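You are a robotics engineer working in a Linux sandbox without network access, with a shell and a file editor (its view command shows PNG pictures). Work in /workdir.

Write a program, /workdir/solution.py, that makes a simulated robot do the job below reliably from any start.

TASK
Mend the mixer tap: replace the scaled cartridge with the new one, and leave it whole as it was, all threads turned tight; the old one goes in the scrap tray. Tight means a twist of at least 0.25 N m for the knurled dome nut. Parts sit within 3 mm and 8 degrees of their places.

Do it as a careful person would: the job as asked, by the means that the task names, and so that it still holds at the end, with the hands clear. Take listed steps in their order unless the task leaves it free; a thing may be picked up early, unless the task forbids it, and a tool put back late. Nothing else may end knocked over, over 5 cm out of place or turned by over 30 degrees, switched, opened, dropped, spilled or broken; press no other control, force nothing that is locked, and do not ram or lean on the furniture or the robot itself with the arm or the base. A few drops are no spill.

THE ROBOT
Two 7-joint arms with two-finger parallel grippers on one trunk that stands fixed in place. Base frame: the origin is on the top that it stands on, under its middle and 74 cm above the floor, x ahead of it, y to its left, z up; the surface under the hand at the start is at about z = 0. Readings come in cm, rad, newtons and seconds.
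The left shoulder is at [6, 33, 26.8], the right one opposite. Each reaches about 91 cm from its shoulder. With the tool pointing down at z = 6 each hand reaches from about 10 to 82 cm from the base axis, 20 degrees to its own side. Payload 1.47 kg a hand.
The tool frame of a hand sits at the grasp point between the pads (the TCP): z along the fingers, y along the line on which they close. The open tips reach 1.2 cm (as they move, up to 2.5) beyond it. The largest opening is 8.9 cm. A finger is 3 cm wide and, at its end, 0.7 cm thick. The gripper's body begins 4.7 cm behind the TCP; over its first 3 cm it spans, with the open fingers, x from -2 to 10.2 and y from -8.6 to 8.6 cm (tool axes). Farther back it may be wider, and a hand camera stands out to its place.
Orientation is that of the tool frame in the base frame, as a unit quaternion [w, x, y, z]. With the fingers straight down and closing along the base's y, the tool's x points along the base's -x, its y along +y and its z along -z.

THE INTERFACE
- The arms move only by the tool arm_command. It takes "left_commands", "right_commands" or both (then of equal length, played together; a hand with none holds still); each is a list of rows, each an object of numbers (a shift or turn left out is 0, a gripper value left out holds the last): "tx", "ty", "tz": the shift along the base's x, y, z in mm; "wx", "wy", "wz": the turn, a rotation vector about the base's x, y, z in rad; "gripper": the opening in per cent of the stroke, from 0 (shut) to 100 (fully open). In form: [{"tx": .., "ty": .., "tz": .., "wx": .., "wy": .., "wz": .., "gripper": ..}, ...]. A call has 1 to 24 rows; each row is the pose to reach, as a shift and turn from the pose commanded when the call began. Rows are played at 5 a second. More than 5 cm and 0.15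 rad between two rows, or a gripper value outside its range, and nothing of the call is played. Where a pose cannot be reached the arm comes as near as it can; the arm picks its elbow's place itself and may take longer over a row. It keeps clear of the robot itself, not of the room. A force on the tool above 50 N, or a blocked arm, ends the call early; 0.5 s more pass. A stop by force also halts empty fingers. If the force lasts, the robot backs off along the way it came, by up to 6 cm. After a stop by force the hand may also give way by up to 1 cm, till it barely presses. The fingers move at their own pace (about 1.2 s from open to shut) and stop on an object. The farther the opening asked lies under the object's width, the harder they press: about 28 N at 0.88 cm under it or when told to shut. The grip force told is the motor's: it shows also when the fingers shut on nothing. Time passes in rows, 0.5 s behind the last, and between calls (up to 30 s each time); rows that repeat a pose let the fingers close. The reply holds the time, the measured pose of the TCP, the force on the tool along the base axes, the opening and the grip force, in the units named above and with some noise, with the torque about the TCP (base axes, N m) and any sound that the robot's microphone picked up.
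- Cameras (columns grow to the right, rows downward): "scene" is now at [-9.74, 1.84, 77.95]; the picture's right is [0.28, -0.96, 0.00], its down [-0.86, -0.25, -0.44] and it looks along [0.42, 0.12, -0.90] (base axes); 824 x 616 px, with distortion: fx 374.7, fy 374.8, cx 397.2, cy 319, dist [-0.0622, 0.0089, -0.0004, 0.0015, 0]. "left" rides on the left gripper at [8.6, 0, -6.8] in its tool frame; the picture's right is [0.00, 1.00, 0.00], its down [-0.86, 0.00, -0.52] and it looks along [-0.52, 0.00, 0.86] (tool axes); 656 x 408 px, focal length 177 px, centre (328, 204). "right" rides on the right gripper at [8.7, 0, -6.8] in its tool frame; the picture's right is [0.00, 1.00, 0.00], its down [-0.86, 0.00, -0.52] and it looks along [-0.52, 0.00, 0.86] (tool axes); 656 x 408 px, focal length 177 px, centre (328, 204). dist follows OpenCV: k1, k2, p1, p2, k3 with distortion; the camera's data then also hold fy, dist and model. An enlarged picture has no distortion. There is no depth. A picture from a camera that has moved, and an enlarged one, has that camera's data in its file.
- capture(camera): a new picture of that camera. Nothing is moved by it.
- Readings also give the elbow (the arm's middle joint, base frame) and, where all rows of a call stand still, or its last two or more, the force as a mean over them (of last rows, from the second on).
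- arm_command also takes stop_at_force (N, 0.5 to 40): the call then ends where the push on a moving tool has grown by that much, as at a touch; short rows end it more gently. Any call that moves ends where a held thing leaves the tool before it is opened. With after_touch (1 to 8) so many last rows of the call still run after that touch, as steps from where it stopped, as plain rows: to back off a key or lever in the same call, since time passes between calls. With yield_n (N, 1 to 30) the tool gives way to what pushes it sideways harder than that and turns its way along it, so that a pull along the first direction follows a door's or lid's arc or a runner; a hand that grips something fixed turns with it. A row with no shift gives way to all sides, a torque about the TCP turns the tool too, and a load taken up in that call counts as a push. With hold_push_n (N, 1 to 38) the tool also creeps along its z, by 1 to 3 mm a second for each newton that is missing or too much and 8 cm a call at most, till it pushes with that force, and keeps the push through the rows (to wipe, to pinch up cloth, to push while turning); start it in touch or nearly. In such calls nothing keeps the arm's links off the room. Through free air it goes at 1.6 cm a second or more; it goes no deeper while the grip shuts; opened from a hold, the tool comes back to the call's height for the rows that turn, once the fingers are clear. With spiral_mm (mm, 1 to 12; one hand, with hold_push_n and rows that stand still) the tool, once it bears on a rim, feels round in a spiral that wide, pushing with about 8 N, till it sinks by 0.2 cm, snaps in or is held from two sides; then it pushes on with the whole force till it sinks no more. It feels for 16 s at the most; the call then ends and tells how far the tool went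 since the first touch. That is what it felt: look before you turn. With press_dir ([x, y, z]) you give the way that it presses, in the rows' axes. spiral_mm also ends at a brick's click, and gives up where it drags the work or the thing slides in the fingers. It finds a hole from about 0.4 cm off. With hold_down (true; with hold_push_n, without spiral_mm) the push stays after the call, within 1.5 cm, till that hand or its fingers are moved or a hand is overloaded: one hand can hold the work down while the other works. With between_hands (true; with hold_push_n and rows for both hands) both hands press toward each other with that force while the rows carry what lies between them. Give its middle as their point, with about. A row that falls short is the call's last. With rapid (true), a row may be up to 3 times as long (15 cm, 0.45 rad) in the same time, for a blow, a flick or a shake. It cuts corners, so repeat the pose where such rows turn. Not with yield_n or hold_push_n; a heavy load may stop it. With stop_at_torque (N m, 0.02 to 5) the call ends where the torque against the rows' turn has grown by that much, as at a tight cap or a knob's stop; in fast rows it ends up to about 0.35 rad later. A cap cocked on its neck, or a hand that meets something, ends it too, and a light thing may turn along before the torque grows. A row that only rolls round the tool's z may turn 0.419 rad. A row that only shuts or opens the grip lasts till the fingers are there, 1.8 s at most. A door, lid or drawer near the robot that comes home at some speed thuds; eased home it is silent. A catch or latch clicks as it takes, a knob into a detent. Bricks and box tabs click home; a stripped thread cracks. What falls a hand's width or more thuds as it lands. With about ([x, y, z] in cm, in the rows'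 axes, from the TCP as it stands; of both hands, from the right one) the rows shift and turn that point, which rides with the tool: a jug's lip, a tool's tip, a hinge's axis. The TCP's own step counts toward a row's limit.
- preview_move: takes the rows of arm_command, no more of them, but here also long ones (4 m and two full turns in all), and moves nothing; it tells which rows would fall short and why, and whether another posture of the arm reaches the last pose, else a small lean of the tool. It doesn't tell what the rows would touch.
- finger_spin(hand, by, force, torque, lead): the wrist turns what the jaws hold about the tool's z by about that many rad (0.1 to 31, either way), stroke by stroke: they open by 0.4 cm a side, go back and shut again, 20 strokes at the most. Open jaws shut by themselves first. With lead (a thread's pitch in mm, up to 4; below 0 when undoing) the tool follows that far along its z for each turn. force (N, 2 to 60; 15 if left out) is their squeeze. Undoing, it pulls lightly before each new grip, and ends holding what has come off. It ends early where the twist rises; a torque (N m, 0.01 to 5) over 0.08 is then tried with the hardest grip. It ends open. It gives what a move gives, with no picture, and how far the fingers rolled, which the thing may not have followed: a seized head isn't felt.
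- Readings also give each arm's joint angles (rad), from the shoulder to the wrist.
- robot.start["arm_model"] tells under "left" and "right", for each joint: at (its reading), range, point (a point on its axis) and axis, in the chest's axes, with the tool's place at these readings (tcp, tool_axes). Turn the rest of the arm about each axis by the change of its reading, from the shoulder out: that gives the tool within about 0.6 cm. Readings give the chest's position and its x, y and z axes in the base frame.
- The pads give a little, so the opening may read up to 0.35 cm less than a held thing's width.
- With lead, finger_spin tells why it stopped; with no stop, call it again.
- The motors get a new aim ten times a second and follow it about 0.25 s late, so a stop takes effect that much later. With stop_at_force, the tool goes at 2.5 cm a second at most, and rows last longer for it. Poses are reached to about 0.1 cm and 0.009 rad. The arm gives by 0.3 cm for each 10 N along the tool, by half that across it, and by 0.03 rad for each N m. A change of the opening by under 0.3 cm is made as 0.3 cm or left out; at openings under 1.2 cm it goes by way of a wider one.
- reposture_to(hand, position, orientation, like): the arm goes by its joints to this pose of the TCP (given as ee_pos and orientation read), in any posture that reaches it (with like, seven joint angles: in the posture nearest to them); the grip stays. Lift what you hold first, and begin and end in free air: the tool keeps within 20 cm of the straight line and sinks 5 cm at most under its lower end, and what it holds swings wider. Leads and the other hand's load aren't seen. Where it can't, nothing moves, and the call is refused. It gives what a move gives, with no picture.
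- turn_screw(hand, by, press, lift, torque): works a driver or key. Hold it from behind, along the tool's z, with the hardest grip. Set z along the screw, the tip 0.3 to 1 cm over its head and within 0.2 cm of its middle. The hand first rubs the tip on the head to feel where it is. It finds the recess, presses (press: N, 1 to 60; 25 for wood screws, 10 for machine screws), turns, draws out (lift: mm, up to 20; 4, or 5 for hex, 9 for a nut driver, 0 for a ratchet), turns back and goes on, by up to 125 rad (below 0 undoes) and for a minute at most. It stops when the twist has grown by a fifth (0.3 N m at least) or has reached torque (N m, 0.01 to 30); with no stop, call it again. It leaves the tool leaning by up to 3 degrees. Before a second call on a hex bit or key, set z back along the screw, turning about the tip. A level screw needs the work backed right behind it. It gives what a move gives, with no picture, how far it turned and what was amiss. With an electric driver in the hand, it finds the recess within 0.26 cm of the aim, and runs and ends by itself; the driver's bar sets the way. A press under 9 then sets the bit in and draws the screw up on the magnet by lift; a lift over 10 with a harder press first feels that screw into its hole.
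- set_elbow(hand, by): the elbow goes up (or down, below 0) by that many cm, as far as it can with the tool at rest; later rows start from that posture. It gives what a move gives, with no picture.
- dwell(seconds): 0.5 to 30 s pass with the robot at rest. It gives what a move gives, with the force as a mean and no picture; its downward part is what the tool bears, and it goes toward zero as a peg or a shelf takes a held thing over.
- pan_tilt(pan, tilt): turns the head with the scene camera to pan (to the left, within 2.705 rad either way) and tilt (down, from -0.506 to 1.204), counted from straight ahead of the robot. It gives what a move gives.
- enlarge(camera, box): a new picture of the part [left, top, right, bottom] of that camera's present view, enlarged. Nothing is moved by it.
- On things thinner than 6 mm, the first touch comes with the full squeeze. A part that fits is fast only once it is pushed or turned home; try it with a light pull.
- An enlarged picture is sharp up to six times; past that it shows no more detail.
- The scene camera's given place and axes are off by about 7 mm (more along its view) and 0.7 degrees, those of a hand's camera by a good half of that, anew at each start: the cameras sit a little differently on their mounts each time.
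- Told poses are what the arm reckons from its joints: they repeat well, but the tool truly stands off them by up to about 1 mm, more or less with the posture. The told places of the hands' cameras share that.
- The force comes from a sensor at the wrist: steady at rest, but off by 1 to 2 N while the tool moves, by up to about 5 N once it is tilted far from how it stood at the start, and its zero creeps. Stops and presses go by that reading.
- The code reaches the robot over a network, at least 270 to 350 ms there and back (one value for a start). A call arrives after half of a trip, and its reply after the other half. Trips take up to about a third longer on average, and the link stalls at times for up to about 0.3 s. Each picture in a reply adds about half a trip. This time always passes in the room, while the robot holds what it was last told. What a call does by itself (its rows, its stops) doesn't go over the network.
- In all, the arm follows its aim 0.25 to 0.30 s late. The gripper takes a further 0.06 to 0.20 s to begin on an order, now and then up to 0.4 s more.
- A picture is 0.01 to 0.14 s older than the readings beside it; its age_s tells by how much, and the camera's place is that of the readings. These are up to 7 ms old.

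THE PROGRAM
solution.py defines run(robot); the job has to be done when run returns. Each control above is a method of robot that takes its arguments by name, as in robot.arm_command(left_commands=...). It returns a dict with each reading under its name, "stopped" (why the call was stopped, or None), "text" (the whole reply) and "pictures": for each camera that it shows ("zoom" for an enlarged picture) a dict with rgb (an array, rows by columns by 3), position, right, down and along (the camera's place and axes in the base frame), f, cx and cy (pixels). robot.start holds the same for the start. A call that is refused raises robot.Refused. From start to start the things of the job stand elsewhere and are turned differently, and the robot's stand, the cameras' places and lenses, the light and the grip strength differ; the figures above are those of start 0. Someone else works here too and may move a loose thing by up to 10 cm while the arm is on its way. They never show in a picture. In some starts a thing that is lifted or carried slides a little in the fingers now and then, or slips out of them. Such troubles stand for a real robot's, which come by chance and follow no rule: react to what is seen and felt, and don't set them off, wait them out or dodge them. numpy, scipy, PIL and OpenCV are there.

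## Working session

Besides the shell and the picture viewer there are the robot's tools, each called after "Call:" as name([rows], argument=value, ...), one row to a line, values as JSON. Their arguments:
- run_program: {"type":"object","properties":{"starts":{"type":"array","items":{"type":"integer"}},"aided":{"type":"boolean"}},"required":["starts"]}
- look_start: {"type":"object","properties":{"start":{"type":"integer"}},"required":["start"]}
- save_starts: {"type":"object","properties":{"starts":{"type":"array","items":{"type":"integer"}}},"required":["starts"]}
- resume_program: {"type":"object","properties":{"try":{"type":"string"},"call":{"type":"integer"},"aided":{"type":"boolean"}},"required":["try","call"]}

Start 0 reads:
t: 0.0
left_ee_pos: [32.55, 42.36, 35.65]
left_orientation: [0.0, 0.0, 1.0, 0.0]
left_ft_force: [0.1, 0.1, 0.0]
left_moment: [-0.01, 0.01, 0.0]
left_grip_width: 8.88
left_grasp_force: 0.1
left_joint angles: [-0.906, -0.726, 0.361, 2.239, 0.236, 1.595, 2.515]
left_elbow: [-2.28, 19.41, 52.0]
right_ee_pos: [31.62, 5.48, 37.34]
right_orientation: [0.0, 0.0, 1.0, 0.0]
right_ft_force: [-0.1, -0.1, 0.0]
right_moment: [0.02, -0.01, 0.0]
right_grip_width: 8.88
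right_grasp_force: 0.1
right_joint angles: [0.908, -0.044, 0.073, 1.676, 0.003, 1.511, -2.159]
right_elbow: [8.11, -29.7, 56.3]
chest position: [-0.01, -0.01, 26.77]
chest axes: [[1.0, -0.0002, 0.0], [0.0002, 1.0, 0.0], [0.0, 0.0, 1.0]]
head pan, tilt: [0.286, 1.121]
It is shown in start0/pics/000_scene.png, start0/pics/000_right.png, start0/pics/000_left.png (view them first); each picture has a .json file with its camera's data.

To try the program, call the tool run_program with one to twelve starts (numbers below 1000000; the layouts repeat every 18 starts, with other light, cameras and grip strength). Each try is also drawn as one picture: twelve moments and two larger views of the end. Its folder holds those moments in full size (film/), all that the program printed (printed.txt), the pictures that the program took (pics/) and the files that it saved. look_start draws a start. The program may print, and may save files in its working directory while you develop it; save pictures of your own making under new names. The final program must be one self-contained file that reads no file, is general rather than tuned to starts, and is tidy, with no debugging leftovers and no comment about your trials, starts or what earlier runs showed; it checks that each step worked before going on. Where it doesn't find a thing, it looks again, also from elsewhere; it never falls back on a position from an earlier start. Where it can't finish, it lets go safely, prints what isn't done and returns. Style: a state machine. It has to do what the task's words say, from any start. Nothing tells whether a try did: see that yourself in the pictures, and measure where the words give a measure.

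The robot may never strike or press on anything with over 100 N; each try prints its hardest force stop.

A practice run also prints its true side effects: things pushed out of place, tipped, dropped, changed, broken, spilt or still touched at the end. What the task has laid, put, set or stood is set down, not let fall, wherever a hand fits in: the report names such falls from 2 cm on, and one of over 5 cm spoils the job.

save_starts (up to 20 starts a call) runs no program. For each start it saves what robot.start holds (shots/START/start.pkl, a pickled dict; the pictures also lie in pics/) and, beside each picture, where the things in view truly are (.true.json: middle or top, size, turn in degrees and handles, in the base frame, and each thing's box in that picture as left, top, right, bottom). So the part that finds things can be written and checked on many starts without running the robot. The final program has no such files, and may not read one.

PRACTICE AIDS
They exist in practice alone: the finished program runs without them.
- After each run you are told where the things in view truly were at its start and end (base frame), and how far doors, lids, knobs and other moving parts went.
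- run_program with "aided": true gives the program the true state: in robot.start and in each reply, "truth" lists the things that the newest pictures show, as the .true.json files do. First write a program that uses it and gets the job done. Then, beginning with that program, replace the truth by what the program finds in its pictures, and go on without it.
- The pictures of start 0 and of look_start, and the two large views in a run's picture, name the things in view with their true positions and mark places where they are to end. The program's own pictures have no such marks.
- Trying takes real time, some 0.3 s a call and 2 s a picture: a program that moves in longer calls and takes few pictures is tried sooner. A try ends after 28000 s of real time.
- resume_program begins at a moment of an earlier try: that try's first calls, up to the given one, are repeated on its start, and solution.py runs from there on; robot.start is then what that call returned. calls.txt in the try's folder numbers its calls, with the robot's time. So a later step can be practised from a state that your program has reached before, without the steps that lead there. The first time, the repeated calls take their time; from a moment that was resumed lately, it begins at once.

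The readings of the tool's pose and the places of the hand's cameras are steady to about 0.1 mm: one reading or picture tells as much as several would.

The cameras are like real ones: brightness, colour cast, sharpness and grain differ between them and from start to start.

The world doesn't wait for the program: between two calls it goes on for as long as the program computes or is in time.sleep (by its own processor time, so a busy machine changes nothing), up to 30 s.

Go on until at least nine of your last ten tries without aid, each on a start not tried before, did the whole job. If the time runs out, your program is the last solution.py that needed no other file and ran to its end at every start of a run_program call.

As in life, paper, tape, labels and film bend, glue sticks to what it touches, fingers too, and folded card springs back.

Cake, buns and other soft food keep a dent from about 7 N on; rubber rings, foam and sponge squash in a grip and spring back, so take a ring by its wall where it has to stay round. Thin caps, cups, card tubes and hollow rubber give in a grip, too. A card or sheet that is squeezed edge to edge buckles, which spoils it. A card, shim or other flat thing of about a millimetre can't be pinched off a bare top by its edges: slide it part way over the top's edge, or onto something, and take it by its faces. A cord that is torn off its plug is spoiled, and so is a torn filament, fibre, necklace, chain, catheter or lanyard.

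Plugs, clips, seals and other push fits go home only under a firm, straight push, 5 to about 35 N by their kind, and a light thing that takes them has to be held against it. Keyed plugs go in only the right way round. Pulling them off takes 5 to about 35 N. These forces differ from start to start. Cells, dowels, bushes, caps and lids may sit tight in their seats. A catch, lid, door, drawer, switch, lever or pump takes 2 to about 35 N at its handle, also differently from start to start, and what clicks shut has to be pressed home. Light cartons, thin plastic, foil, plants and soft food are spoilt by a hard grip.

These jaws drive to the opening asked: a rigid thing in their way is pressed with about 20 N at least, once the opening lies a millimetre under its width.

```bash
cd /workdir; ls -laR . | head -60; cat start0/pics/*.json; nproc; python3 -c "import numpy, scipy, cv2, PIL; print(numpy.__version__, scipy.__version__, cv2.__version__, PIL.__version__)"
```

```text
.:
total 16
drwxr-xr-x  4 agent agent 4096 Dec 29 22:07 .
drwxr-xr-x 22 root  root  4096 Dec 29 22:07 ..
drwxr-xr-x  2 agent agent 4096 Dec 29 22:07 pics
drwxr-xr-x  3 agent agent 4096 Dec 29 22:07 start0

./pics:
total 8
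drwxr-xr-x 2 agent agent 4096 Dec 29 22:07 .
drwxr-xr-x 4 agent agent 4096 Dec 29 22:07 ..

./start0:
total 12
drwxr-xr-x 3 agent agent 4096 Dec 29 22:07 .
drwxr-xr-x 4 agent agent 4096 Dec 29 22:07 ..
drwxr-xr-x 2 agent agent 4096 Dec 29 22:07 pics

./start0/pics:
total 1420
drwxr-xr-x 2 agent agent   4096 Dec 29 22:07 .
drwxr-xr-x 3 agent agent   4096 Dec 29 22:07 ..
-rw-r--r-- 1 agent agent    192 Jan  1  1970 000_left.json
-rw-r--r-- 1 agent agent 350476 Jan  1  1970 000_left.png
-rw-r--r-- 1 agent agent    190 Jan  1  1970 000_right.json
-rw-r--r-- 1 agent agent 361229 Jan  1  1970 000_right.png
-rw-r--r-- 1 agent agent    273 Jan  1  1970 000_scene.json
-rw-r--r-- 1 agent agent 714516 Jan  1  1970 000_scene.png
{"position": [23.88, 42.33, 42.41], "right": [0.0003, 1.0, 0.0011], "down": [0.8558, -0.0008, 0.5173], "along": [0.5173, 0.0007, -0.8558], "f": 176.7, "cx": 328.0, "cy": 204.0, "age_s": 0.117}{"position": [22.95, 5.49, 44.11], "right": [0.0002, 1.0, 0.0005], "down": [0.8552, -0.0004, 0.5183], "along": [0.5183, 0.0003, -0.8552], "f": 176.7, "cx": 328.0, "cy": 204.0, "age_s": 0.13}{"position": [-9.74, 1.84, 77.95], "right": [0.2818, -0.9595, 0.0], "down": [-0.8639, -0.2537, -0.4351], "along": [0.4175, 0.1226, -0.9004], "f": 374.7, "cx": 397.2, "cy": 319.0, "fy": 374.8, "dist": [-0.0622, 0.0089, -0.0004, 0.0015, 0], "model": "radial", "age_s": 0.138}2
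2.3.5 1.16.1 4.12.0 12.3.0
```

View /workdir/start0/pics/000_scene.png

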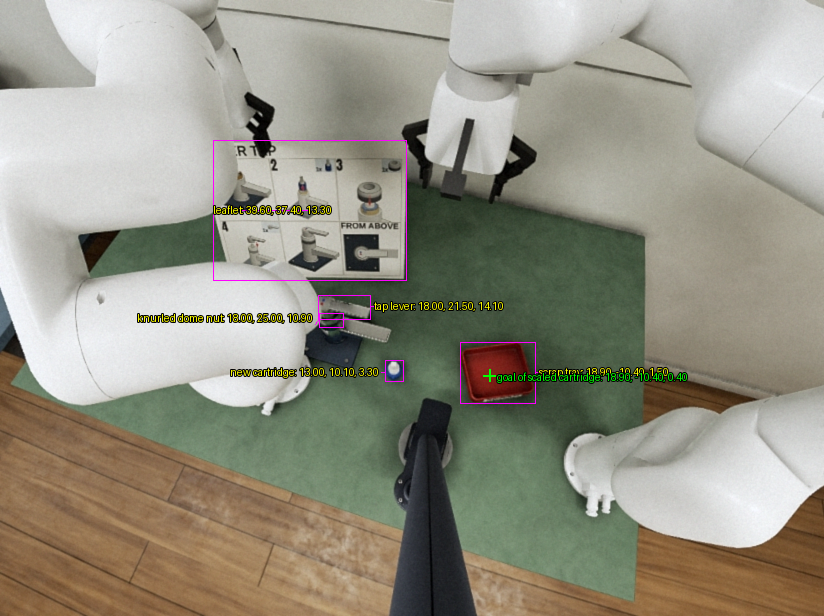

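View /workdir/start0/pics/000_right.png

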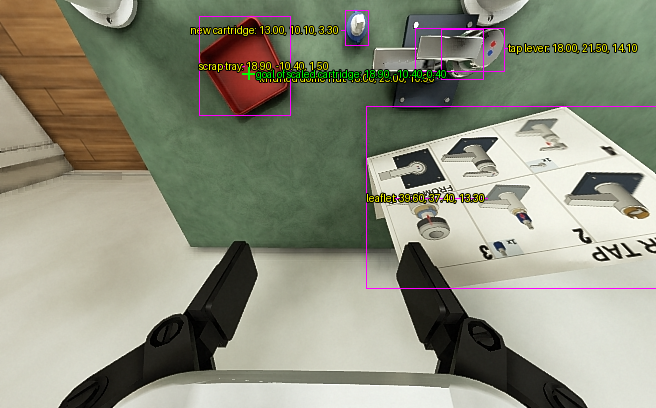

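View /workdir/start0/pics/000_left.png

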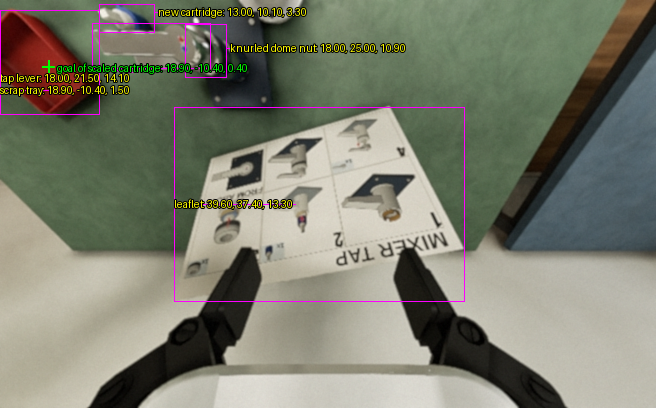

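Call:
save_starts(starts=[0,1,2,3,4,5,6,7,8,9,10,11,12,13,14,15,16,17])

```text
shots/0: start.pkl, pics/000_scene.true.json, pics/000_right.true.json, pics/000_left.true.json
shots/1: start.pkl, pics/000_scene.true.json, pics/000_right.true.json, pics/000_left.true.json
shots/2: start.pkl, pics/000_scene.true.json, pics/000_right.true.json, pics/000_left.true.json
shots/3: start.pkl, pics/000_scene.true.json, pics/000_right.true.json, pics/000_left.true.json
shots/4: start.pkl, pics/000_scene.true.json, pics/000_right.true.json, pics/000_left.true.json
shots/5: start.pkl, pics/000_scene.true.json, pics/000_right.true.json, pics/000_left.true.json
shots/6: start.pkl, pics/000_scene.true.json, pics/000_right.true.json, pics/000_left.true.json
shots/7: start.pkl, pics/000_scene.true.json, pics/000_right.true.json, pics/000_left.true.json
shots/8: start.pkl, pics/000_scene.true.json, pics/000_right.true.json, pics/000_left.true.json
shots/9: start.pkl, pics/000_scene.true.json, pics/000_right.true.json, pics/000_left.true.json
shots/10: start.pkl, pics/000_scene.true.json, pics/000_right.true.json, pics/000_left.true.json
shots/11: start.pkl, pics/000_scene.true.json, pics/000_right.true.json, pics/000_left.true.json
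shots/12: start.pkl, pics/000_scene.true.json, pics/000_right.true.json, pics/000_left.true.json
shots/13: start.pkl, pics/000_scene.true.json, pics/000_right.true.json, pics/000_left.true.json
shots/14: start.pkl, pics/000_scene.true.json, pics/000_right.true.json, pics/000_left.true.json
shots/15: start.pkl, pics/000_scene.true.json, pics/000_right.true.json, pics/000_left.true.json
shots/16: start.pkl, pics/000_scene.true.json, pics/000_right.true.json, pics/000_left.true.json
shots/17: start.pkl, pics/000_scene.true.json, pics/000_right.true.json, pics/000_left.true.json
```

Call:
look_start(start=1)

```text
t: 0.0
left_ee_pos: [31.43, 45.19, 43.54]
left_orientation: [0.0, 0.0, 1.0, 0.0]
left_ft_force: [0.2, 0.0, 0.1]
left_moment: [0.0, 0.03, 0.0]
left_grip_width: 8.88
left_grasp_force: 0.1
left_joint angles: [-0.939, -0.618, 0.286, 1.955, 0.168, 1.78, 2.473]
left_elbow: [-0.41, 21.79, 53.58]
right_ee_pos: [31.68, 4.61, 40.13]
right_orientation: [0.0, -0.001, 1.0, 0.0]
right_ft_force: [0.2, 0.1, -0.2]
right_moment: [-0.01, 0.04, 0.0]
right_grip_width: 8.88
right_grasp_force: 0.1
right_joint angles: [0.871, -0.047, 0.098, 1.595, 0.003, 1.593, -2.175]
right_elbow: [8.09, -29.69, 56.31]
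chest position: [0.0, 0.0, 26.8]
chest axes: [[1.0, 0.0, 0.0], [0.0, 1.0, 0.0], [0.0, 0.0, 1.0]]
head pan, tilt: [0.215, 1.103]
pictures: runs/002_start1/pics/000_scene.png, runs/002_start1/pics/000_right.png, runs/002_start1/pics/000_left.png
```

```bash
cd /workdir; ls -R shots/0 runs; for f in shots/0/pics/*.true.json; do echo $f; cat $f; echo; done; python3 -c "
import pickle
d=pickle.load(open('shots/0/start.pkl','rb'))
for k,v in d.items():
    if k=='pictures':
        for c,p in v.items(): print(c,{a:(b.shape if a=='rgb' else b) for a,b in p.items()})
    else: print(k,':',v)
"
```

```text
runs:
002_start1

runs/002_start1:
pics

runs/002_start1/pics:
000_left.json
000_left.png
000_right.json
000_right.png
000_scene.json
000_scene.png

shots/0:
pics
start.pkl

shots/0/pics:
000_left.json
000_left.png
000_left.true.json
000_right.json
000_right.png
000_right.true.json
000_scene.json
000_scene.png
000_scene.true.json
shots/0/pics/000_left.true.json
{"time_s": 0.0, "things": [{"name": "new cartridge", "centre": [13.0, 10.1, 3.3], "size": [4.0, 3.5, 6.5], "yaw": 11.0, "tilt": 0, "foot_top_z": [0.0, 6.5], "box": [99, 4, 154, 32]}, {"name": "knurled dome nut", "centre": [18.0, 25.0, 10.9], "size": [5.2, 5.2, 2.6], "yaw": 0.0, "tilt": 0, "foot_top_z": [9.6, 12.2], "box": [185, 24, 226, 77]}, {"name": "tap lever", "centre": [18.0, 21.5, 14.1], "size": [3.8, 10.7, 3.4], "yaw": 0.0, "tilt": 0, "foot_top_z": [12.4, 15.8], "box": [92, 23, 210, 68]}, {"name": "scrap", "top": [18.9, -10.4, 0.4], "size": [12.4, 10.4], "yaw": -65.0}, {"name": "leaflet", "centre": [39.6, 37.4, 13.3], "size": [42.0, 19.3, 26.5], "yaw": -75.0, "tilt": 0, "foot_top_z": [0.0, 26.5], "box": [174, 107, 464, 301]}, {"name": "scrap tray", "centre": [18.9, -10.4, 1.5], "size": [13.0, 11.0, 3.0], "yaw":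 -65.0, "tilt": 0, "foot_top_z": [0.0, 3.0], "box": [0, 10, 99, 114]}]}
shots/0/pics/000_right.true.json
{"time_s": 0.0, "things": [{"name": "new cartridge", "centre": [13.0, 10.1, 3.3], "size": [4.0, 3.5, 6.5], "yaw": 11.0, "tilt": 0, "foot_top_z": [0.0, 6.5], "box": [345, 10, 368, 45]}, {"name": "knurled dome nut", "centre": [18.0, 25.0, 10.9], "size": [5.2, 5.2, 2.6], "yaw": 0.0, "tilt": 0, "foot_top_z": [9.6, 12.2], "box": [441, 29, 483, 79]}, {"name": "tap lever", "centre": [18.0, 21.5, 14.1], "size": [3.8, 10.7, 3.4], "yaw": 0.0, "tilt": 0, "foot_top_z": [12.4, 15.8], "box": [415, 28, 504, 71]}, {"name": "scrap", "top": [18.9, -10.4, 0.4], "size": [12.4, 10.4], "yaw": -65.0}, {"name": "leaflet", "centre": [39.6, 37.4, 13.3], "size": [42.0, 19.3, 26.5], "yaw": -75.0, "tilt": 0, "foot_top_z": [0.0, 26.5], "box": [366, 106, 656, 288]}, {"name": "scrap tray", "centre": [18.9, -10.4, 1.5], "size": [13.0, 11.0, 3.0], "yaw": -65.0, "tilt": 0, "foot_top_z": [0.0, 3.0], "box": [199, 16, 290, 115]}]}
shots/0/pics/000_scene.true.json
{"time_s": 0.0, "things": [{"name": "new cartridge", "centre": [13.0, 10.1, 3.3], "size": [4.0, 3.5, 6.5], "yaw": 11.0, "tilt": 0, "foot_top_z": [0.0, 6.5], "box": [385, 360, 403, 381]}, {"name": "knurled dome nut", "centre": [18.0, 25.0, 10.9], "size": [5.2, 5.2, 2.6], "yaw": 0.0, "tilt": 0, "foot_top_z": [9.6, 12.2], "box": [319, 313, 343, 327]}, {"name": "tap lever", "centre": [18.0, 21.5, 14.1], "size": [3.8, 10.7, 3.4], "yaw": 0.0, "tilt": 0, "foot_top_z": [12.4, 15.8], "box": [318, 295, 370, 319]}, {"name": "scrap", "top": [18.9, -10.4, 0.4], "size": [12.4, 10.4], "yaw": -65.0}, {"name": "leaflet", "centre": [39.6, 37.4, 13.3], "size": [42.0, 19.3, 26.5], "yaw": -75.0, "tilt": 0, "foot_top_z": [0.0, 26.5], "box": [213, 140, 406, 280]}, {"name":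 "scrap tray", "centre": [18.9, -10.4, 1.5], "size": [13.0, 11.0, 3.0], "yaw": -65.0, "tilt": 0, "foot_top_z": [0.0, 3.0], "box": [460, 342, 535, 403]}]}
stopped : None
text : t: 0.0
left_ee_pos: [32.55, 42.36, 35.65]
left_orientation: [0.0, 0.0, 1.0, 0.0]
left_ft_force: [0.1, 0.1, 0.0]
left_moment: [-0.01, 0.01, 0.0]
left_grip_width: 8.88
left_grasp_force: 0.1
left_joint angles: [-0.906, -0.726, 0.361, 2.239, 0.236, 1.595, 2.515]
left_elbow: [-2.28, 19.41, 52.0]
right_ee_pos: [31.62, 5.48, 37.34]
right_orientation: [0.0, 0.0, 1.0, 0.0]
right_ft_force: [-0.1, -0.1, 0.0]
right_moment: [0.02, -0.01, 0.0]
right_grip_width: 8.88
right_grasp_force: 0.1
right_joint angles: [0.908, -0.044, 0.073, 1.676, 0.003, 1.511, -2.159]
right_elbow: [8.11, -29.7, 56.3]
chest position: [-0.01, -0.01, 26.77]
chest axes: [[1.0, -0.0002, 0.0], [0.0002, 1.0, 0.0], [0.0, 0.0, 1.0]]
head pan, tilt: [0.286, 1.121]
t : 0.0
left_ee_pos : [32.55, 42.36, 35.65]
left_orientation : [0.0, 0.0, 1.0, 0.0]
left_ft_force : [0.1, 0.1, 0.0]
left_moment : [-0.01, 0.01, 0.0]
left_grip_width : 8.88
left_grasp_force : 0.1
left_joint angles : [-0.906, -0.726, 0.361, 2.239, 0.236, 1.595, 2.515]
left_elbow : [-2.28, 19.41, 52.0]
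right_ee_pos : [31.62, 5.48, 37.34]
right_orientation : [0.0, 0.0, 1.0, 0.0]
right_ft_force : [-0.1, -0.1, 0.0]
right_moment : [0.02, -0.01, 0.0]
right_grip_width : 8.88
right_grasp_force : 0.1
right_joint angles : [0.908, -0.044, 0.073, 1.676, 0.003, 1.511, -2.159]
right_elbow : [8.11, -29.7, 56.3]
chest position : [-0.01, -0.01, 26.77]
chest axes : [[1.0, -0.0002, 0.0], [0.0002, 1.0, 0.0], [0.0, 0.0, 1.0]]
head pan, tilt : [0.286, 1.121]
scene {'position': array([-9.74,  1.84, 77.95]), 'right': array([ 0.2818, -0.9595,  0.    ]), 'down': array([-0.8639, -0.2537, -0.4351]), 'along': array([ 0.4175,  0.1226, -0.9004]), 'f': 374.7, 'cx': 397.2, 'cy': 319.0, 'fy': 374.8, 'dist': array([-0.0622,  0.0089, -0.0004,  0.0015,  0.    ]), 'model': 'radial', 'age_s': 0.138, 'rgb': (616, 824, 3)}
right {'position': array([22.95,  5.49, 44.11]), 'right': array([2.e-04, 1.e+00, 5.e-04]), 'down': array([ 8.552e-01, -4.000e-04,  5.183e-01]), 'along': array([ 5.183e-01,  3.000e-04, -8.552e-01]), 'f': 176.7, 'cx': 328.0, 'cy': 204.0, 'age_s': 0.13, 'rgb': (408, 656, 3)}
left {'position': array([23.88, 42.33, 42.41]), 'right': array([3.0e-04, 1.0e+00, 1.1e-03]), 'down': array([ 8.558e-01, -8.000e-04,  5.173e-01]), 'along': array([ 5.173e-01,  7.000e-04, -8.558e-01]), 'f': 176.7, 'cx': 328.0, 'cy': 204.0, 'age_s': 0.117, 'rgb': (408, 656, 3)}
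arm_model : {'left': {'at': [-0.906, -0.72658, 0.36076, 2.23978, 0.23614, 1.59488, 2.51572], 'range': [[-3.05433, 3.05433], [-2.02458, 2.05949], [-3.05433, 3.05433], [-0.05236, 3.15905], [-3.05433, 3.05433], [-1.65806, 3.10669], [-3.05433, 3.05433]], 'point': [[6.0, 33.0, 0.0], [6.0, 33.0, 0.0], [-6.01, 17.68, 21.9], [-2.28, 19.43, 25.17], [26.39, 37.89, 33.52], [26.39, 37.89, 33.52], [32.55, 42.35, 23.82]], 'axis': [[0.0, 0.0, -1.0], [-0.7871, 0.6169, 0.0], [0.4098, 0.5229, -0.7474], [-0.5737, 0.7848, 0.2345], [-0.8105, -0.5853, -0.024], [-0.5855, 0.8107, 0.0006], [0.0004, -0.0005, 1.0]], 'slides': [False, False, False, False, False, False, False], 'tcp': [32.54, 42.36, 8.84], 'tool_axes': [[-1.0, 0.0004, 0.0004], [0.0004, 1.0, 0.0005], [-0.0004, 0.0005, -1.0]]}, 'right': {'at': [0.90827, -0.04451, 0.0733, 1.67464, 0.00279, 1.51058, -2.15984], 'range': [[-3.05433, 3.05433], [-2.02458, 2.05949], [-3.05433, 3.05433], [-0.05236, 3.15905], [-3.05433, 3.05433], [-1.65806, 3.10669], [-3.05433, 3.05433]], 'point': [[6.0, -33.0, 0.0], [6.0, -33.0, 0.0], [5.2, -34.03, 29.27], [8.11, -29.67, 29.51], [27.36, -0.85, 35.2], [27.36, -0.85, 35.2], [31.59, 5.47, 25.51]], 'axis': [[0.0, 0.0, 1.0], [-0.7884, 0.6151, 0.0], [-0.0273, -0.035, 0.999], [-0.8313, 0.5558, -0.0033], [0.5549, 0.8298, -0.0595], [-0.8312, 0.5559, -0.0004], [0.0007, 0.0003, -1.0]], 'slides': [False, False, False, False, False, False, False], 'tcp': [31.6, 5.48, 10.53], 'tool_axes': [[-1.0, 0.0005, -0.0007], [0.0005, 1.0, 0.0003], [0.0007, 0.0003, -1.0]]}}
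```

View /workdir/runs/002_start1/pics/000_scene.png

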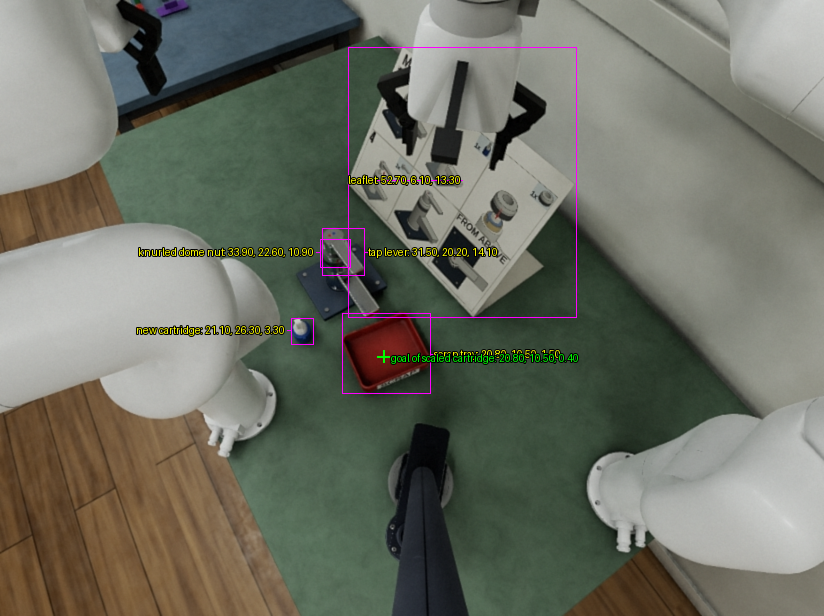

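```bash
cd /workdir; mkdir -p dev; cat > dev/tab.py <<'E'
import json,pickle,glob,cv2,numpy as np
for s in range(18):
    th={}
    for f in glob.glob(f'shots/{s}/pics/*.true.json'):
        for t in json.load(open(f))['things']: th[t['name']]=t
    d=pickle.load(open(f'shots/{s}/start.pkl','rb'))
    print(s,'L',d['left_ee_pos'],'R',d['right_ee_pos'],d['head pan, tilt'],d['chest position'])
    for n,t in th.items():
        if n!='scrap': print('   ',n,t.get('centre'),t['size'],t['yaw'])
for c in ['scene','left','right']:
    ims=[cv2.imread(f'shots/{s}/pics/000_{c}.png') for s in range(18)]
    for k in range(3):
        sub=ims[k*6:k*6+6]
        sub=[cv2.resize(i,(660,int(660*i.shape[0]/i.shape[1]))) for i in sub]
        cv2.imwrite(f'dev/sheet_{c}_{k}.png',np.vstack([np.hstack(sub[:3]),np.hstack(sub[3:])]))
E
python3 dev/tab.py
```

```text
0 L [32.55, 42.36, 35.65] R [31.62, 5.48, 37.34] [0.286, 1.121] [-0.01, -0.01, 26.77]
    new cartridge [13.0, 10.1, 3.3] [4.0, 3.5, 6.5] 11.0
    knurled dome nut [18.0, 25.0, 10.9] [5.2, 5.2, 2.6] 0.0
    tap lever [18.0, 21.5, 14.1] [3.8, 10.7, 3.4] 0.0
    leaflet [39.6, 37.4, 13.3] [42.0, 19.3, 26.5] -75.0
    scrap tray [18.9, -10.4, 1.5] [13.0, 11.0, 3.0] -65.0
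1 L [31.43, 45.19, 43.54] R [31.68, 4.61, 40.13] [0.215, 1.103] [0.0, 0.0, 26.8]
    new cartridge [21.1, 26.3, 3.3] [4.0, 3.5, 6.5] -143.0
    knurled dome nut [33.9, 22.6, 10.9] [5.2, 5.2, 2.6] -45.0
    tap lever [31.5, 20.2, 14.1] [3.8, 10.7, 3.4] -45.0
    leaflet [52.7, 6.1, 13.3] [42.0, 19.3, 26.5] -130.0
    scrap tray [20.8, 10.5, 1.5] [13.0, 11.0, 3.0] -53.0
2 L [31.1, 23.79, 42.32] R [31.97, -2.88, 36.67] [0.063, 1.201] [0.0, 0.01, 26.79]
    new cartridge [11.0, 1.2, 3.3] [4.0, 3.5, 6.5] 122.0
    knurled dome nut [18.0, 15.0, 10.9] [5.2, 5.2, 2.6] 0.0
    tap lever [18.0, 11.5, 14.1] [3.8, 10.7, 3.4] 0.0
    leaflet [49.8, 3.4, 13.3] [42.0, 19.3, 26.5] -103.0
    scrap tray [18.8, -15.9, 1.5] [13.0, 11.0, 3.0] -118.0
3 L [38.78, 44.21, 43.63] R [38.98, 3.91, 33.75] [-0.005, 1.117] [0.01, -0.01, 26.79]
    new cartridge [15.7, 23.6, 3.3] [4.0, 3.5, 6.5] -70.0
    knurled dome nut [23.0, 15.0, 10.9] [5.2, 5.2, 2.6] 0.0
    tap lever [23.0, 11.5, 14.1] [3.8, 10.7, 3.4] 0.0
    leaflet [53.1, 4.7, 13.3] [42.0, 19.3, 26.5] -69.0
    scrap tray [29.2, -13.9, 1.5] [13.0, 11.0, 3.0] -87.0
4 L [34.68, 39.99, 37.27] R [46.18, 2.82, 35.59] [0.236, 1.124] [0.0, 0.01, 26.81]
    new cartridge [18.6, 25.5, 3.3] [4.0, 3.5, 6.5] -87.0
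    knurled dome nut [33.9, 22.6, 10.9] [5.2, 5.2, 2.6] -45.0
    tap lever [31.5, 20.2, 14.1] [3.8, 10.7, 3.4] -45.0
    leaflet [50.4, 11.0, 13.3] [42.0, 19.3, 26.5] -129.0
5 L [38.64, -6.29, 31.36] R [37.42, -48.87, 37.59] [-0.689, 1.014] [-0.0, -0.01, 26.79]
    new cartridge [29.5, -32.1, 3.3] [4.0, 3.5, 6.5] -7.0
    knurled dome nut [23.0, -15.0, 10.9] [5.2, 5.2, 2.6] 0.0
    tap lever [23.0, -18.5, 14.1] [3.8, 10.7, 3.4] 0.0
    leaflet [50.8, -11.6, 13.3] [42.0, 19.3, 26.5] -102.0
    scrap tray [17.2, -47.9, 1.5] [13.0, 11.0, 3.0] -92.0
6 L [39.15, -1.62, 36.78] R [35.73, -29.39, 34.89] [-0.229, 1.016] [-0.01, 0.0, 26.81]
    new cartridge [30.7, -1.2, 3.3] [4.0, 3.5, 6.5] 9.0
    knurled dome nut [19.8, -8.5, 10.9] [5.2, 5.2, 2.6] 45.0
    tap lever [22.2, -10.9, 14.1] [3.8, 10.7, 3.4] 45.0
    leaflet [48.1, 4.2, 13.3] [42.0, 19.3, 26.5] -50.0
    scrap tray [49.8, -26.6, 1.5] [13.0, 11.0, 3.0] -67.0
7 L [34.75, 53.75, 36.06] R [31.65, 4.92, 37.89] [0.052, 1.115] [-0.0, 0.01, 26.78]
    new cartridge [18.0, 14.4, 3.3] [4.0, 3.5, 6.5] 73.0
    knurled dome nut [33.9, 22.6, 10.9] [5.2, 5.2, 2.6] -45.0
    tap lever [31.5, 20.2, 14.1] [3.8, 10.7, 3.4] -45.0
    scrap tray [23.7, -0.5, 1.5] [13.0, 11.0, 3.0] 160.0
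    leaflet [56.4, 12.6, 13.3] [42.0, 19.3, 26.5] -118.0
8 L [34.59, 47.84, 41.93] R [39.17, 0.73, 38.07] [0.066, 1.051] [-0.01, -0.0, 26.81]
    new cartridge [23.6, 12.4, 3.3] [4.0, 3.5, 6.5] -132.0
    knurled dome nut [33.9, 22.6, 10.9] [5.2, 5.2, 2.6] -45.0
    tap lever [31.5, 20.2, 14.1] [3.8, 10.7, 3.4] -45.0
    leaflet [60.5, 14.3, 13.3] [42.0, 19.3, 26.5] -116.0
    scrap tray [25.1, -2.2, 1.5] [13.0, 11.0, 3.0] -51.0
9 L [39.1, -1.68, 40.44] R [30.25, -40.51, 41.7] [-0.517, 0.909] [-0.0, -0.03, 26.78]
    new cartridge [46.5, -27.2, 3.3] [4.0, 3.5, 6.5] -11.0
    knurled dome nut [34.0, -22.6, 10.9] [5.2, 5.2, 2.6] 45.0
    tap lever [36.4, -25.1, 14.1] [3.8, 10.7, 3.4] 45.0
    leaflet [50.9, 5.7, 13.3] [42.0, 19.3, 26.5] -37.0
10 L [31.78, 22.92, 40.97] R [38.72, -5.55, 33.52] [0.063, 1.077] [0.0, -0.0, 26.8]
    new cartridge [11.0, 1.0, 3.3] [4.0, 3.5, 6.5] -133.0
    knurled dome nut [18.0, 10.0, 10.9] [5.2, 5.2, 2.6] 0.0
    tap lever [18.0, 6.5, 14.1] [3.8, 10.7, 3.4] 0.0
    leaflet [51.4, 10.8, 13.3] [42.0, 19.3, 26.5] -100.0
    scrap tray [24.3, -12.0, 1.5] [13.0, 11.0, 3.0] -140.0
11 L [39.12, -1.61, 36.78] R [37.09, -52.0, 37.39] [-0.44, 0.911] [-0.02, -0.01, 26.8]
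    new cartridge [48.5, -52.0, 3.3] [4.0, 3.5, 6.5] -138.0
    knurled dome nut [34.0, -22.6, 10.9] [5.2, 5.2, 2.6] 45.0
    tap lever [36.4, -25.1, 14.1] [3.8, 10.7, 3.4] 45.0
    leaflet [49.9, -0.1, 13.3] [42.0, 19.3, 26.5] -47.0
    scrap tray [55.0, -33.9, 1.5] [13.0, 11.0, 3.0] -28.0
12 L [38.99, -3.87, 31.33] R [35.31, -53.44, 37.72] [-0.41, 1.094] [0.02, 0.01, 26.81]
    new cartridge [27.8, -19.1, 3.3] [4.0, 3.5, 6.5] 55.0
    knurled dome nut [23.0, -5.0, 10.9] [5.2, 5.2, 2.6] 0.0
    tap lever [23.0, -8.5, 14.1] [3.8, 10.7, 3.4] 0.0
    leaflet [49.8, 0.8, 13.3] [42.0, 19.3, 26.5] -92.0
    scrap tray [20.8, -38.7, 1.5] [13.0, 11.0, 3.0] -105.0
13 L [31.71, -4.74, 38.49] R [36.86, -40.64, 39.12] [-0.567, 1.051] [-0.0, -0.01, 26.81]
    new cartridge [20.2, -29.8, 3.3] [4.0, 3.5, 6.5] -167.0
    knurled dome nut [19.8, -8.5, 10.9] [5.2, 5.2, 2.6] 45.0
    tap lever [22.2, -10.9, 14.1] [3.8, 10.7, 3.4] 45.0
    leaflet [36.8, 6.1, 13.3] [42.0, 19.3, 26.5] -25.0
    scrap tray [36.3, -39.7, 1.5] [13.0, 11.0, 3.0] -79.0
14 L [46.22, -1.18, 35.18] R [35.37, -50.23, 42.68] [-0.445, 1.011] [0.0, 0.01, 26.81]
    new cartridge [18.5, -40.4, 3.3] [4.0, 3.5, 6.5] 101.0
    knurled dome nut [26.9, -15.5, 10.9] [5.2, 5.2, 2.6] 45.0
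    tap lever [29.3, -18.0, 14.1] [3.8, 10.7, 3.4] 45.0
    leaflet [49.5, -8.0, 13.3] [42.0, 19.3, 26.5] -38.0
15 L [32.09, 37.07, 37.1] R [31.86, 3.51, 43.36] [-0.012, 1.199] [-0.0, 0.0, 26.78]
    new cartridge [13.2, 18.5, 3.3] [4.0, 3.5, 6.5] -140.0
    knurled dome nut [26.9, 22.6, 10.9] [5.2, 5.2, 2.6] -45.0
    tap lever [24.4, 20.2, 14.1] [3.8, 10.7, 3.4] -45.0
    leaflet [48.8, 11.6, 13.3] [42.0, 19.3, 26.5] -126.0
16 L [44.28, 46.08, 33.91] R [38.56, 6.82, 35.42] [0.052, 1.21] [-0.01, 0.0, 26.8]
    new cartridge [3.1, 14.3, 3.3] [4.0, 3.5, 6.5] 132.0
    knurled dome nut [26.9, 15.6, 10.9] [5.2, 5.2, 2.6] -45.0
    tap lever [24.4, 13.1, 14.1] [3.8, 10.7, 3.4] -45.0
    leaflet [52.8, 0.1, 13.3] [42.0, 19.3, 26.5] -150.0
    scrap tray [12.5, -4.6, 1.5] [13.0, 11.0, 3.0] -130.0
17 L [35.06, 17.47, 33.5] R [36.14, -15.13, 42.29] [-0.021, 1.176] [0.0, -0.0, 26.81]
    new cartridge [22.4, -5.2, 3.3] [4.0, 3.5, 6.5] -21.0
    knurled dome nut [18.0, 10.0, 10.9] [5.2, 5.2, 2.6] 0.0
    tap lever [18.0, 6.5, 14.1] [3.8, 10.7, 3.4] 0.0
    leaflet [49.2, 2.0, 13.3] [42.0, 19.3, 26.5] -94.0
    scrap tray [23.5, -18.8, 1.5] [13.0, 11.0, 3.0] -57.0
```

View /workdir/dev/sheet_scene_0.png

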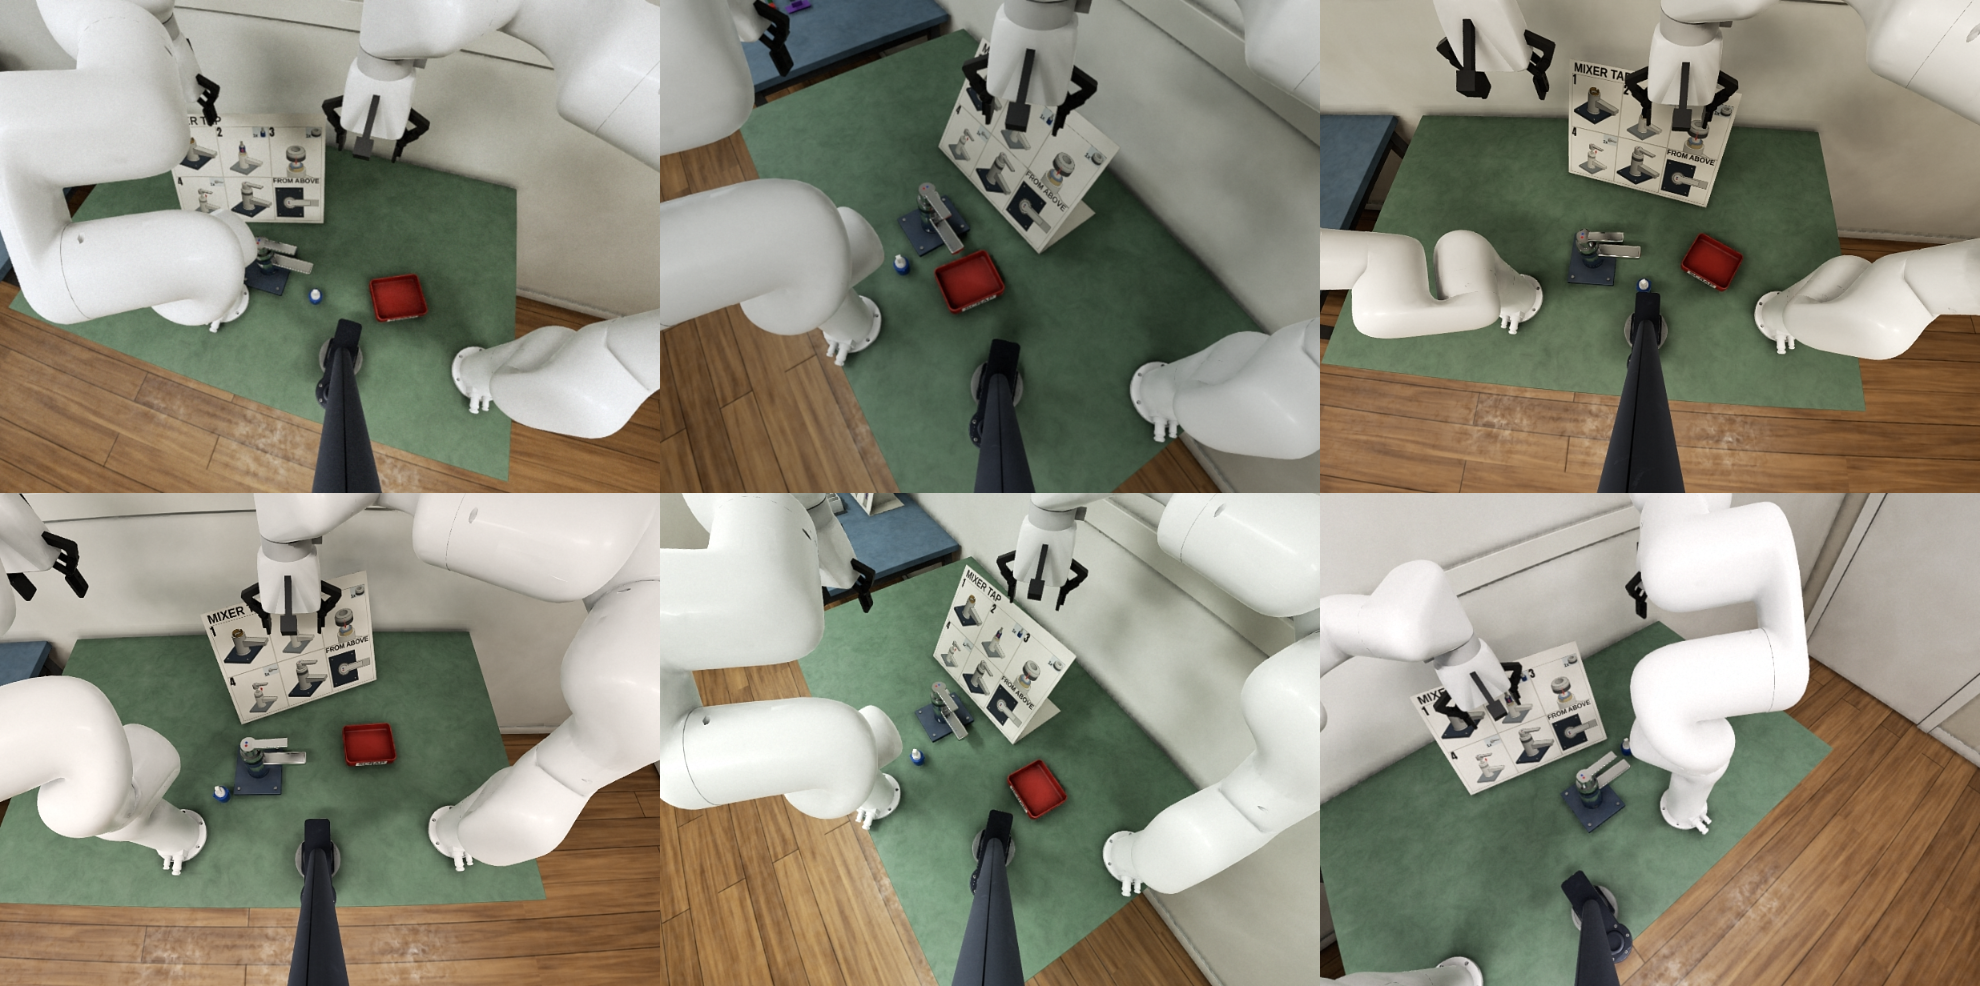

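View /workdir/dev/sheet_scene_1.png

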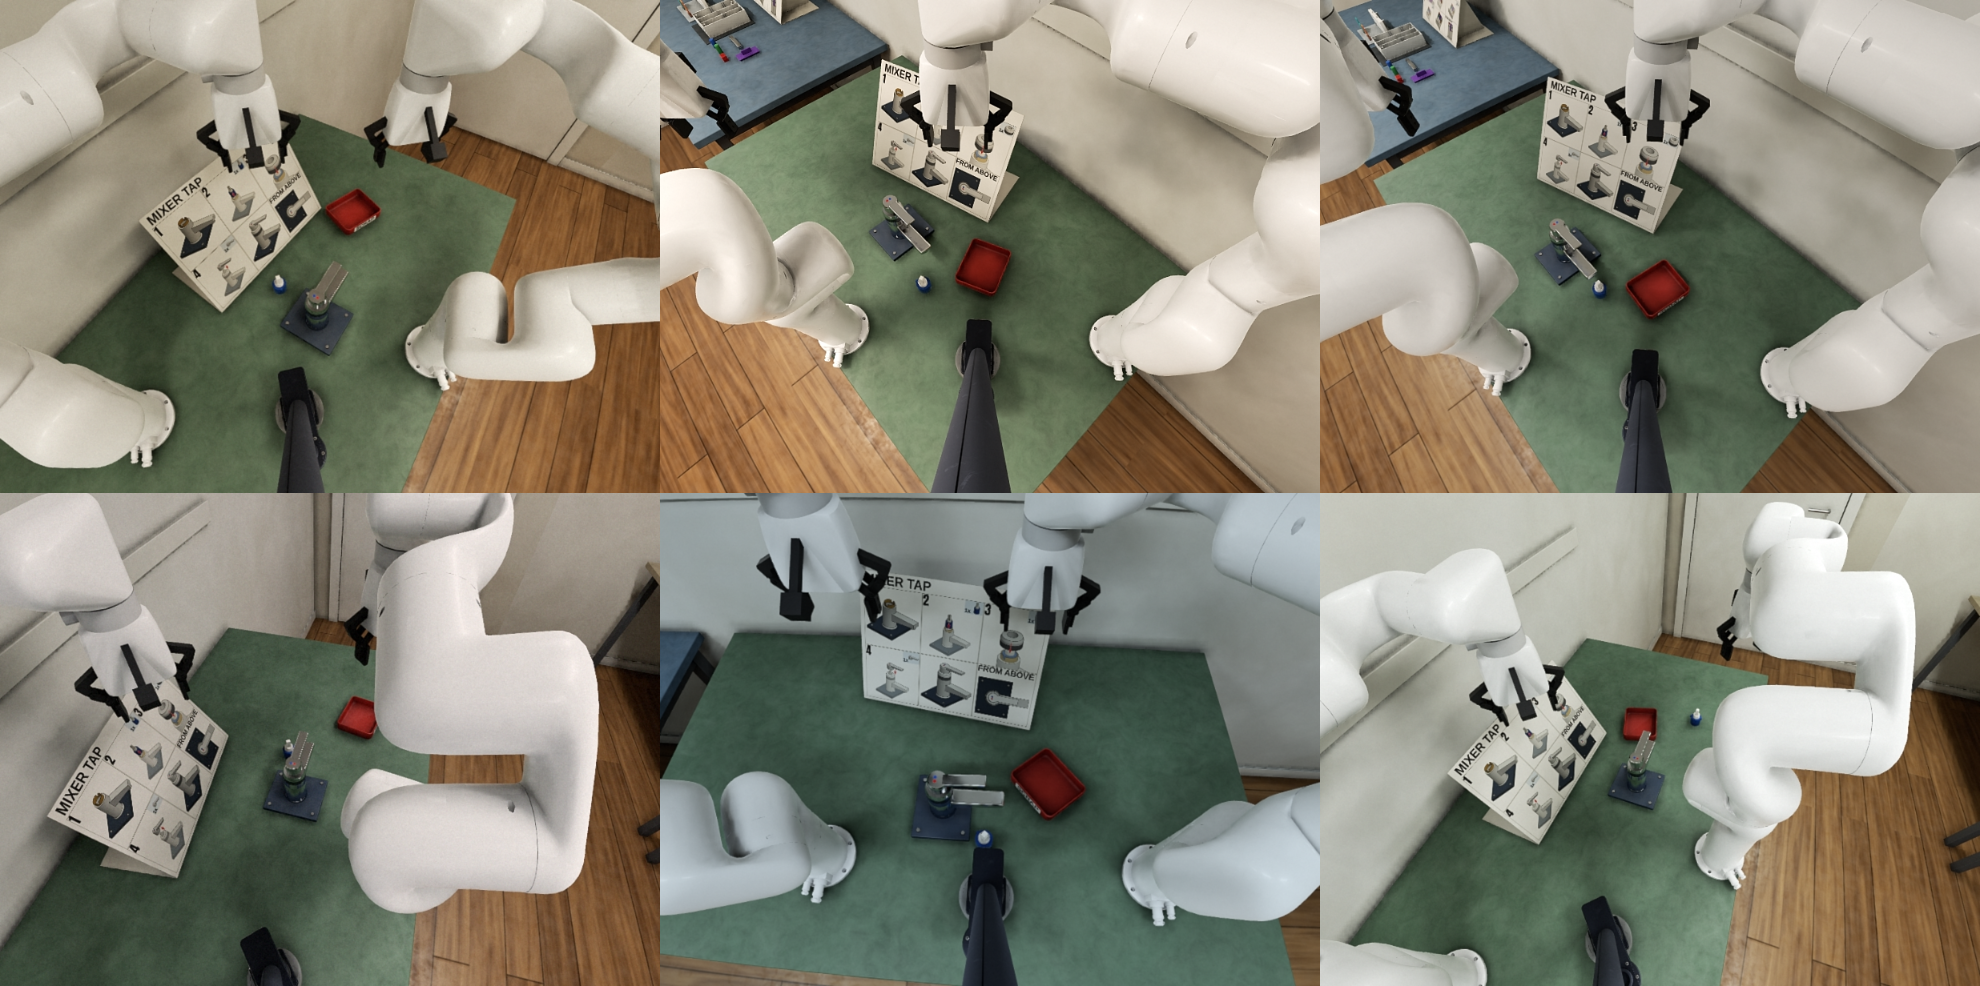

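View /workdir/dev/sheet_scene_2.png

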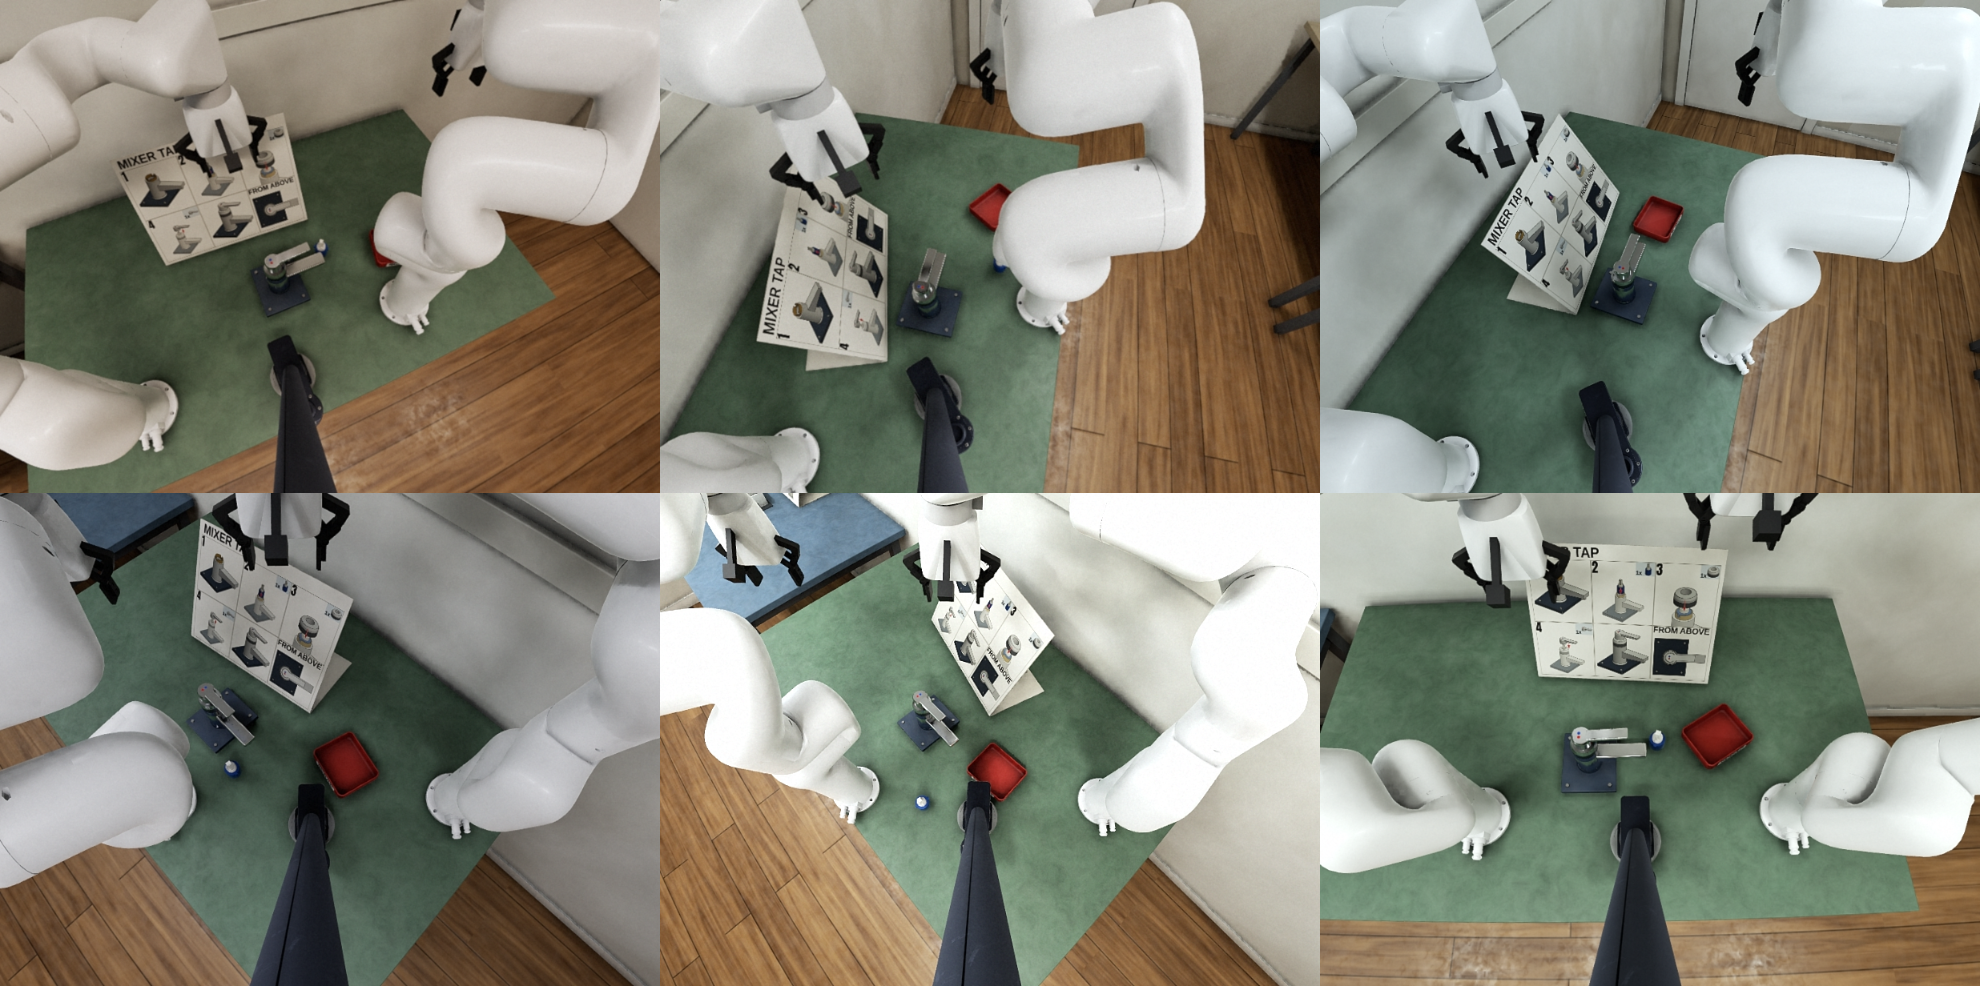

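```bash
cd /workdir; cat > solution.py <<'E'
import numpy as np, cv2
def proj(p, X):
    d=np.array(X,float)-p['position']
    z=d@p['along']; x=d@p['right']/z; y=d@p['down']/z
    if 'dist' in p:
        k=p['dist']; r=x*x+y*y; s=1+k[0]*r+k[1]*r*r; x*=s;y*=s
    return np.array([p['cx']+p['f']*x,p['cy']+p['f']*y])
def run(robot):
    print([a for a in dir(robot) if not a.startswith('_')])
    print(robot.start.get('truth'))
    r=robot.arm_command(left_commands=[dict(ty=40*i,tx=-10*i) for i in range(1,6)],right_commands=[dict(ty=-40*i,tx=-10*i) for i in range(1,6)])
    print(r['text']); print(r.keys(), r['pictures'].keys())
    r=robot.capture(camera='scene'); p=r['pictures']['scene']
    print(r['text'])
    for box in ([250,50,520,250],[255,60,395,165],[375,60,515,165],[255,140,395,245],[375,140,515,245],[290,280,430,385]):
        r=robot.enlarge(camera='scene',box=box)
        print({k:(v.shape if k=='rgb' else v) for k,v in r['pictures']['zoom'].items()})
    print(r['text'])
E
```

```text
(no output)
```

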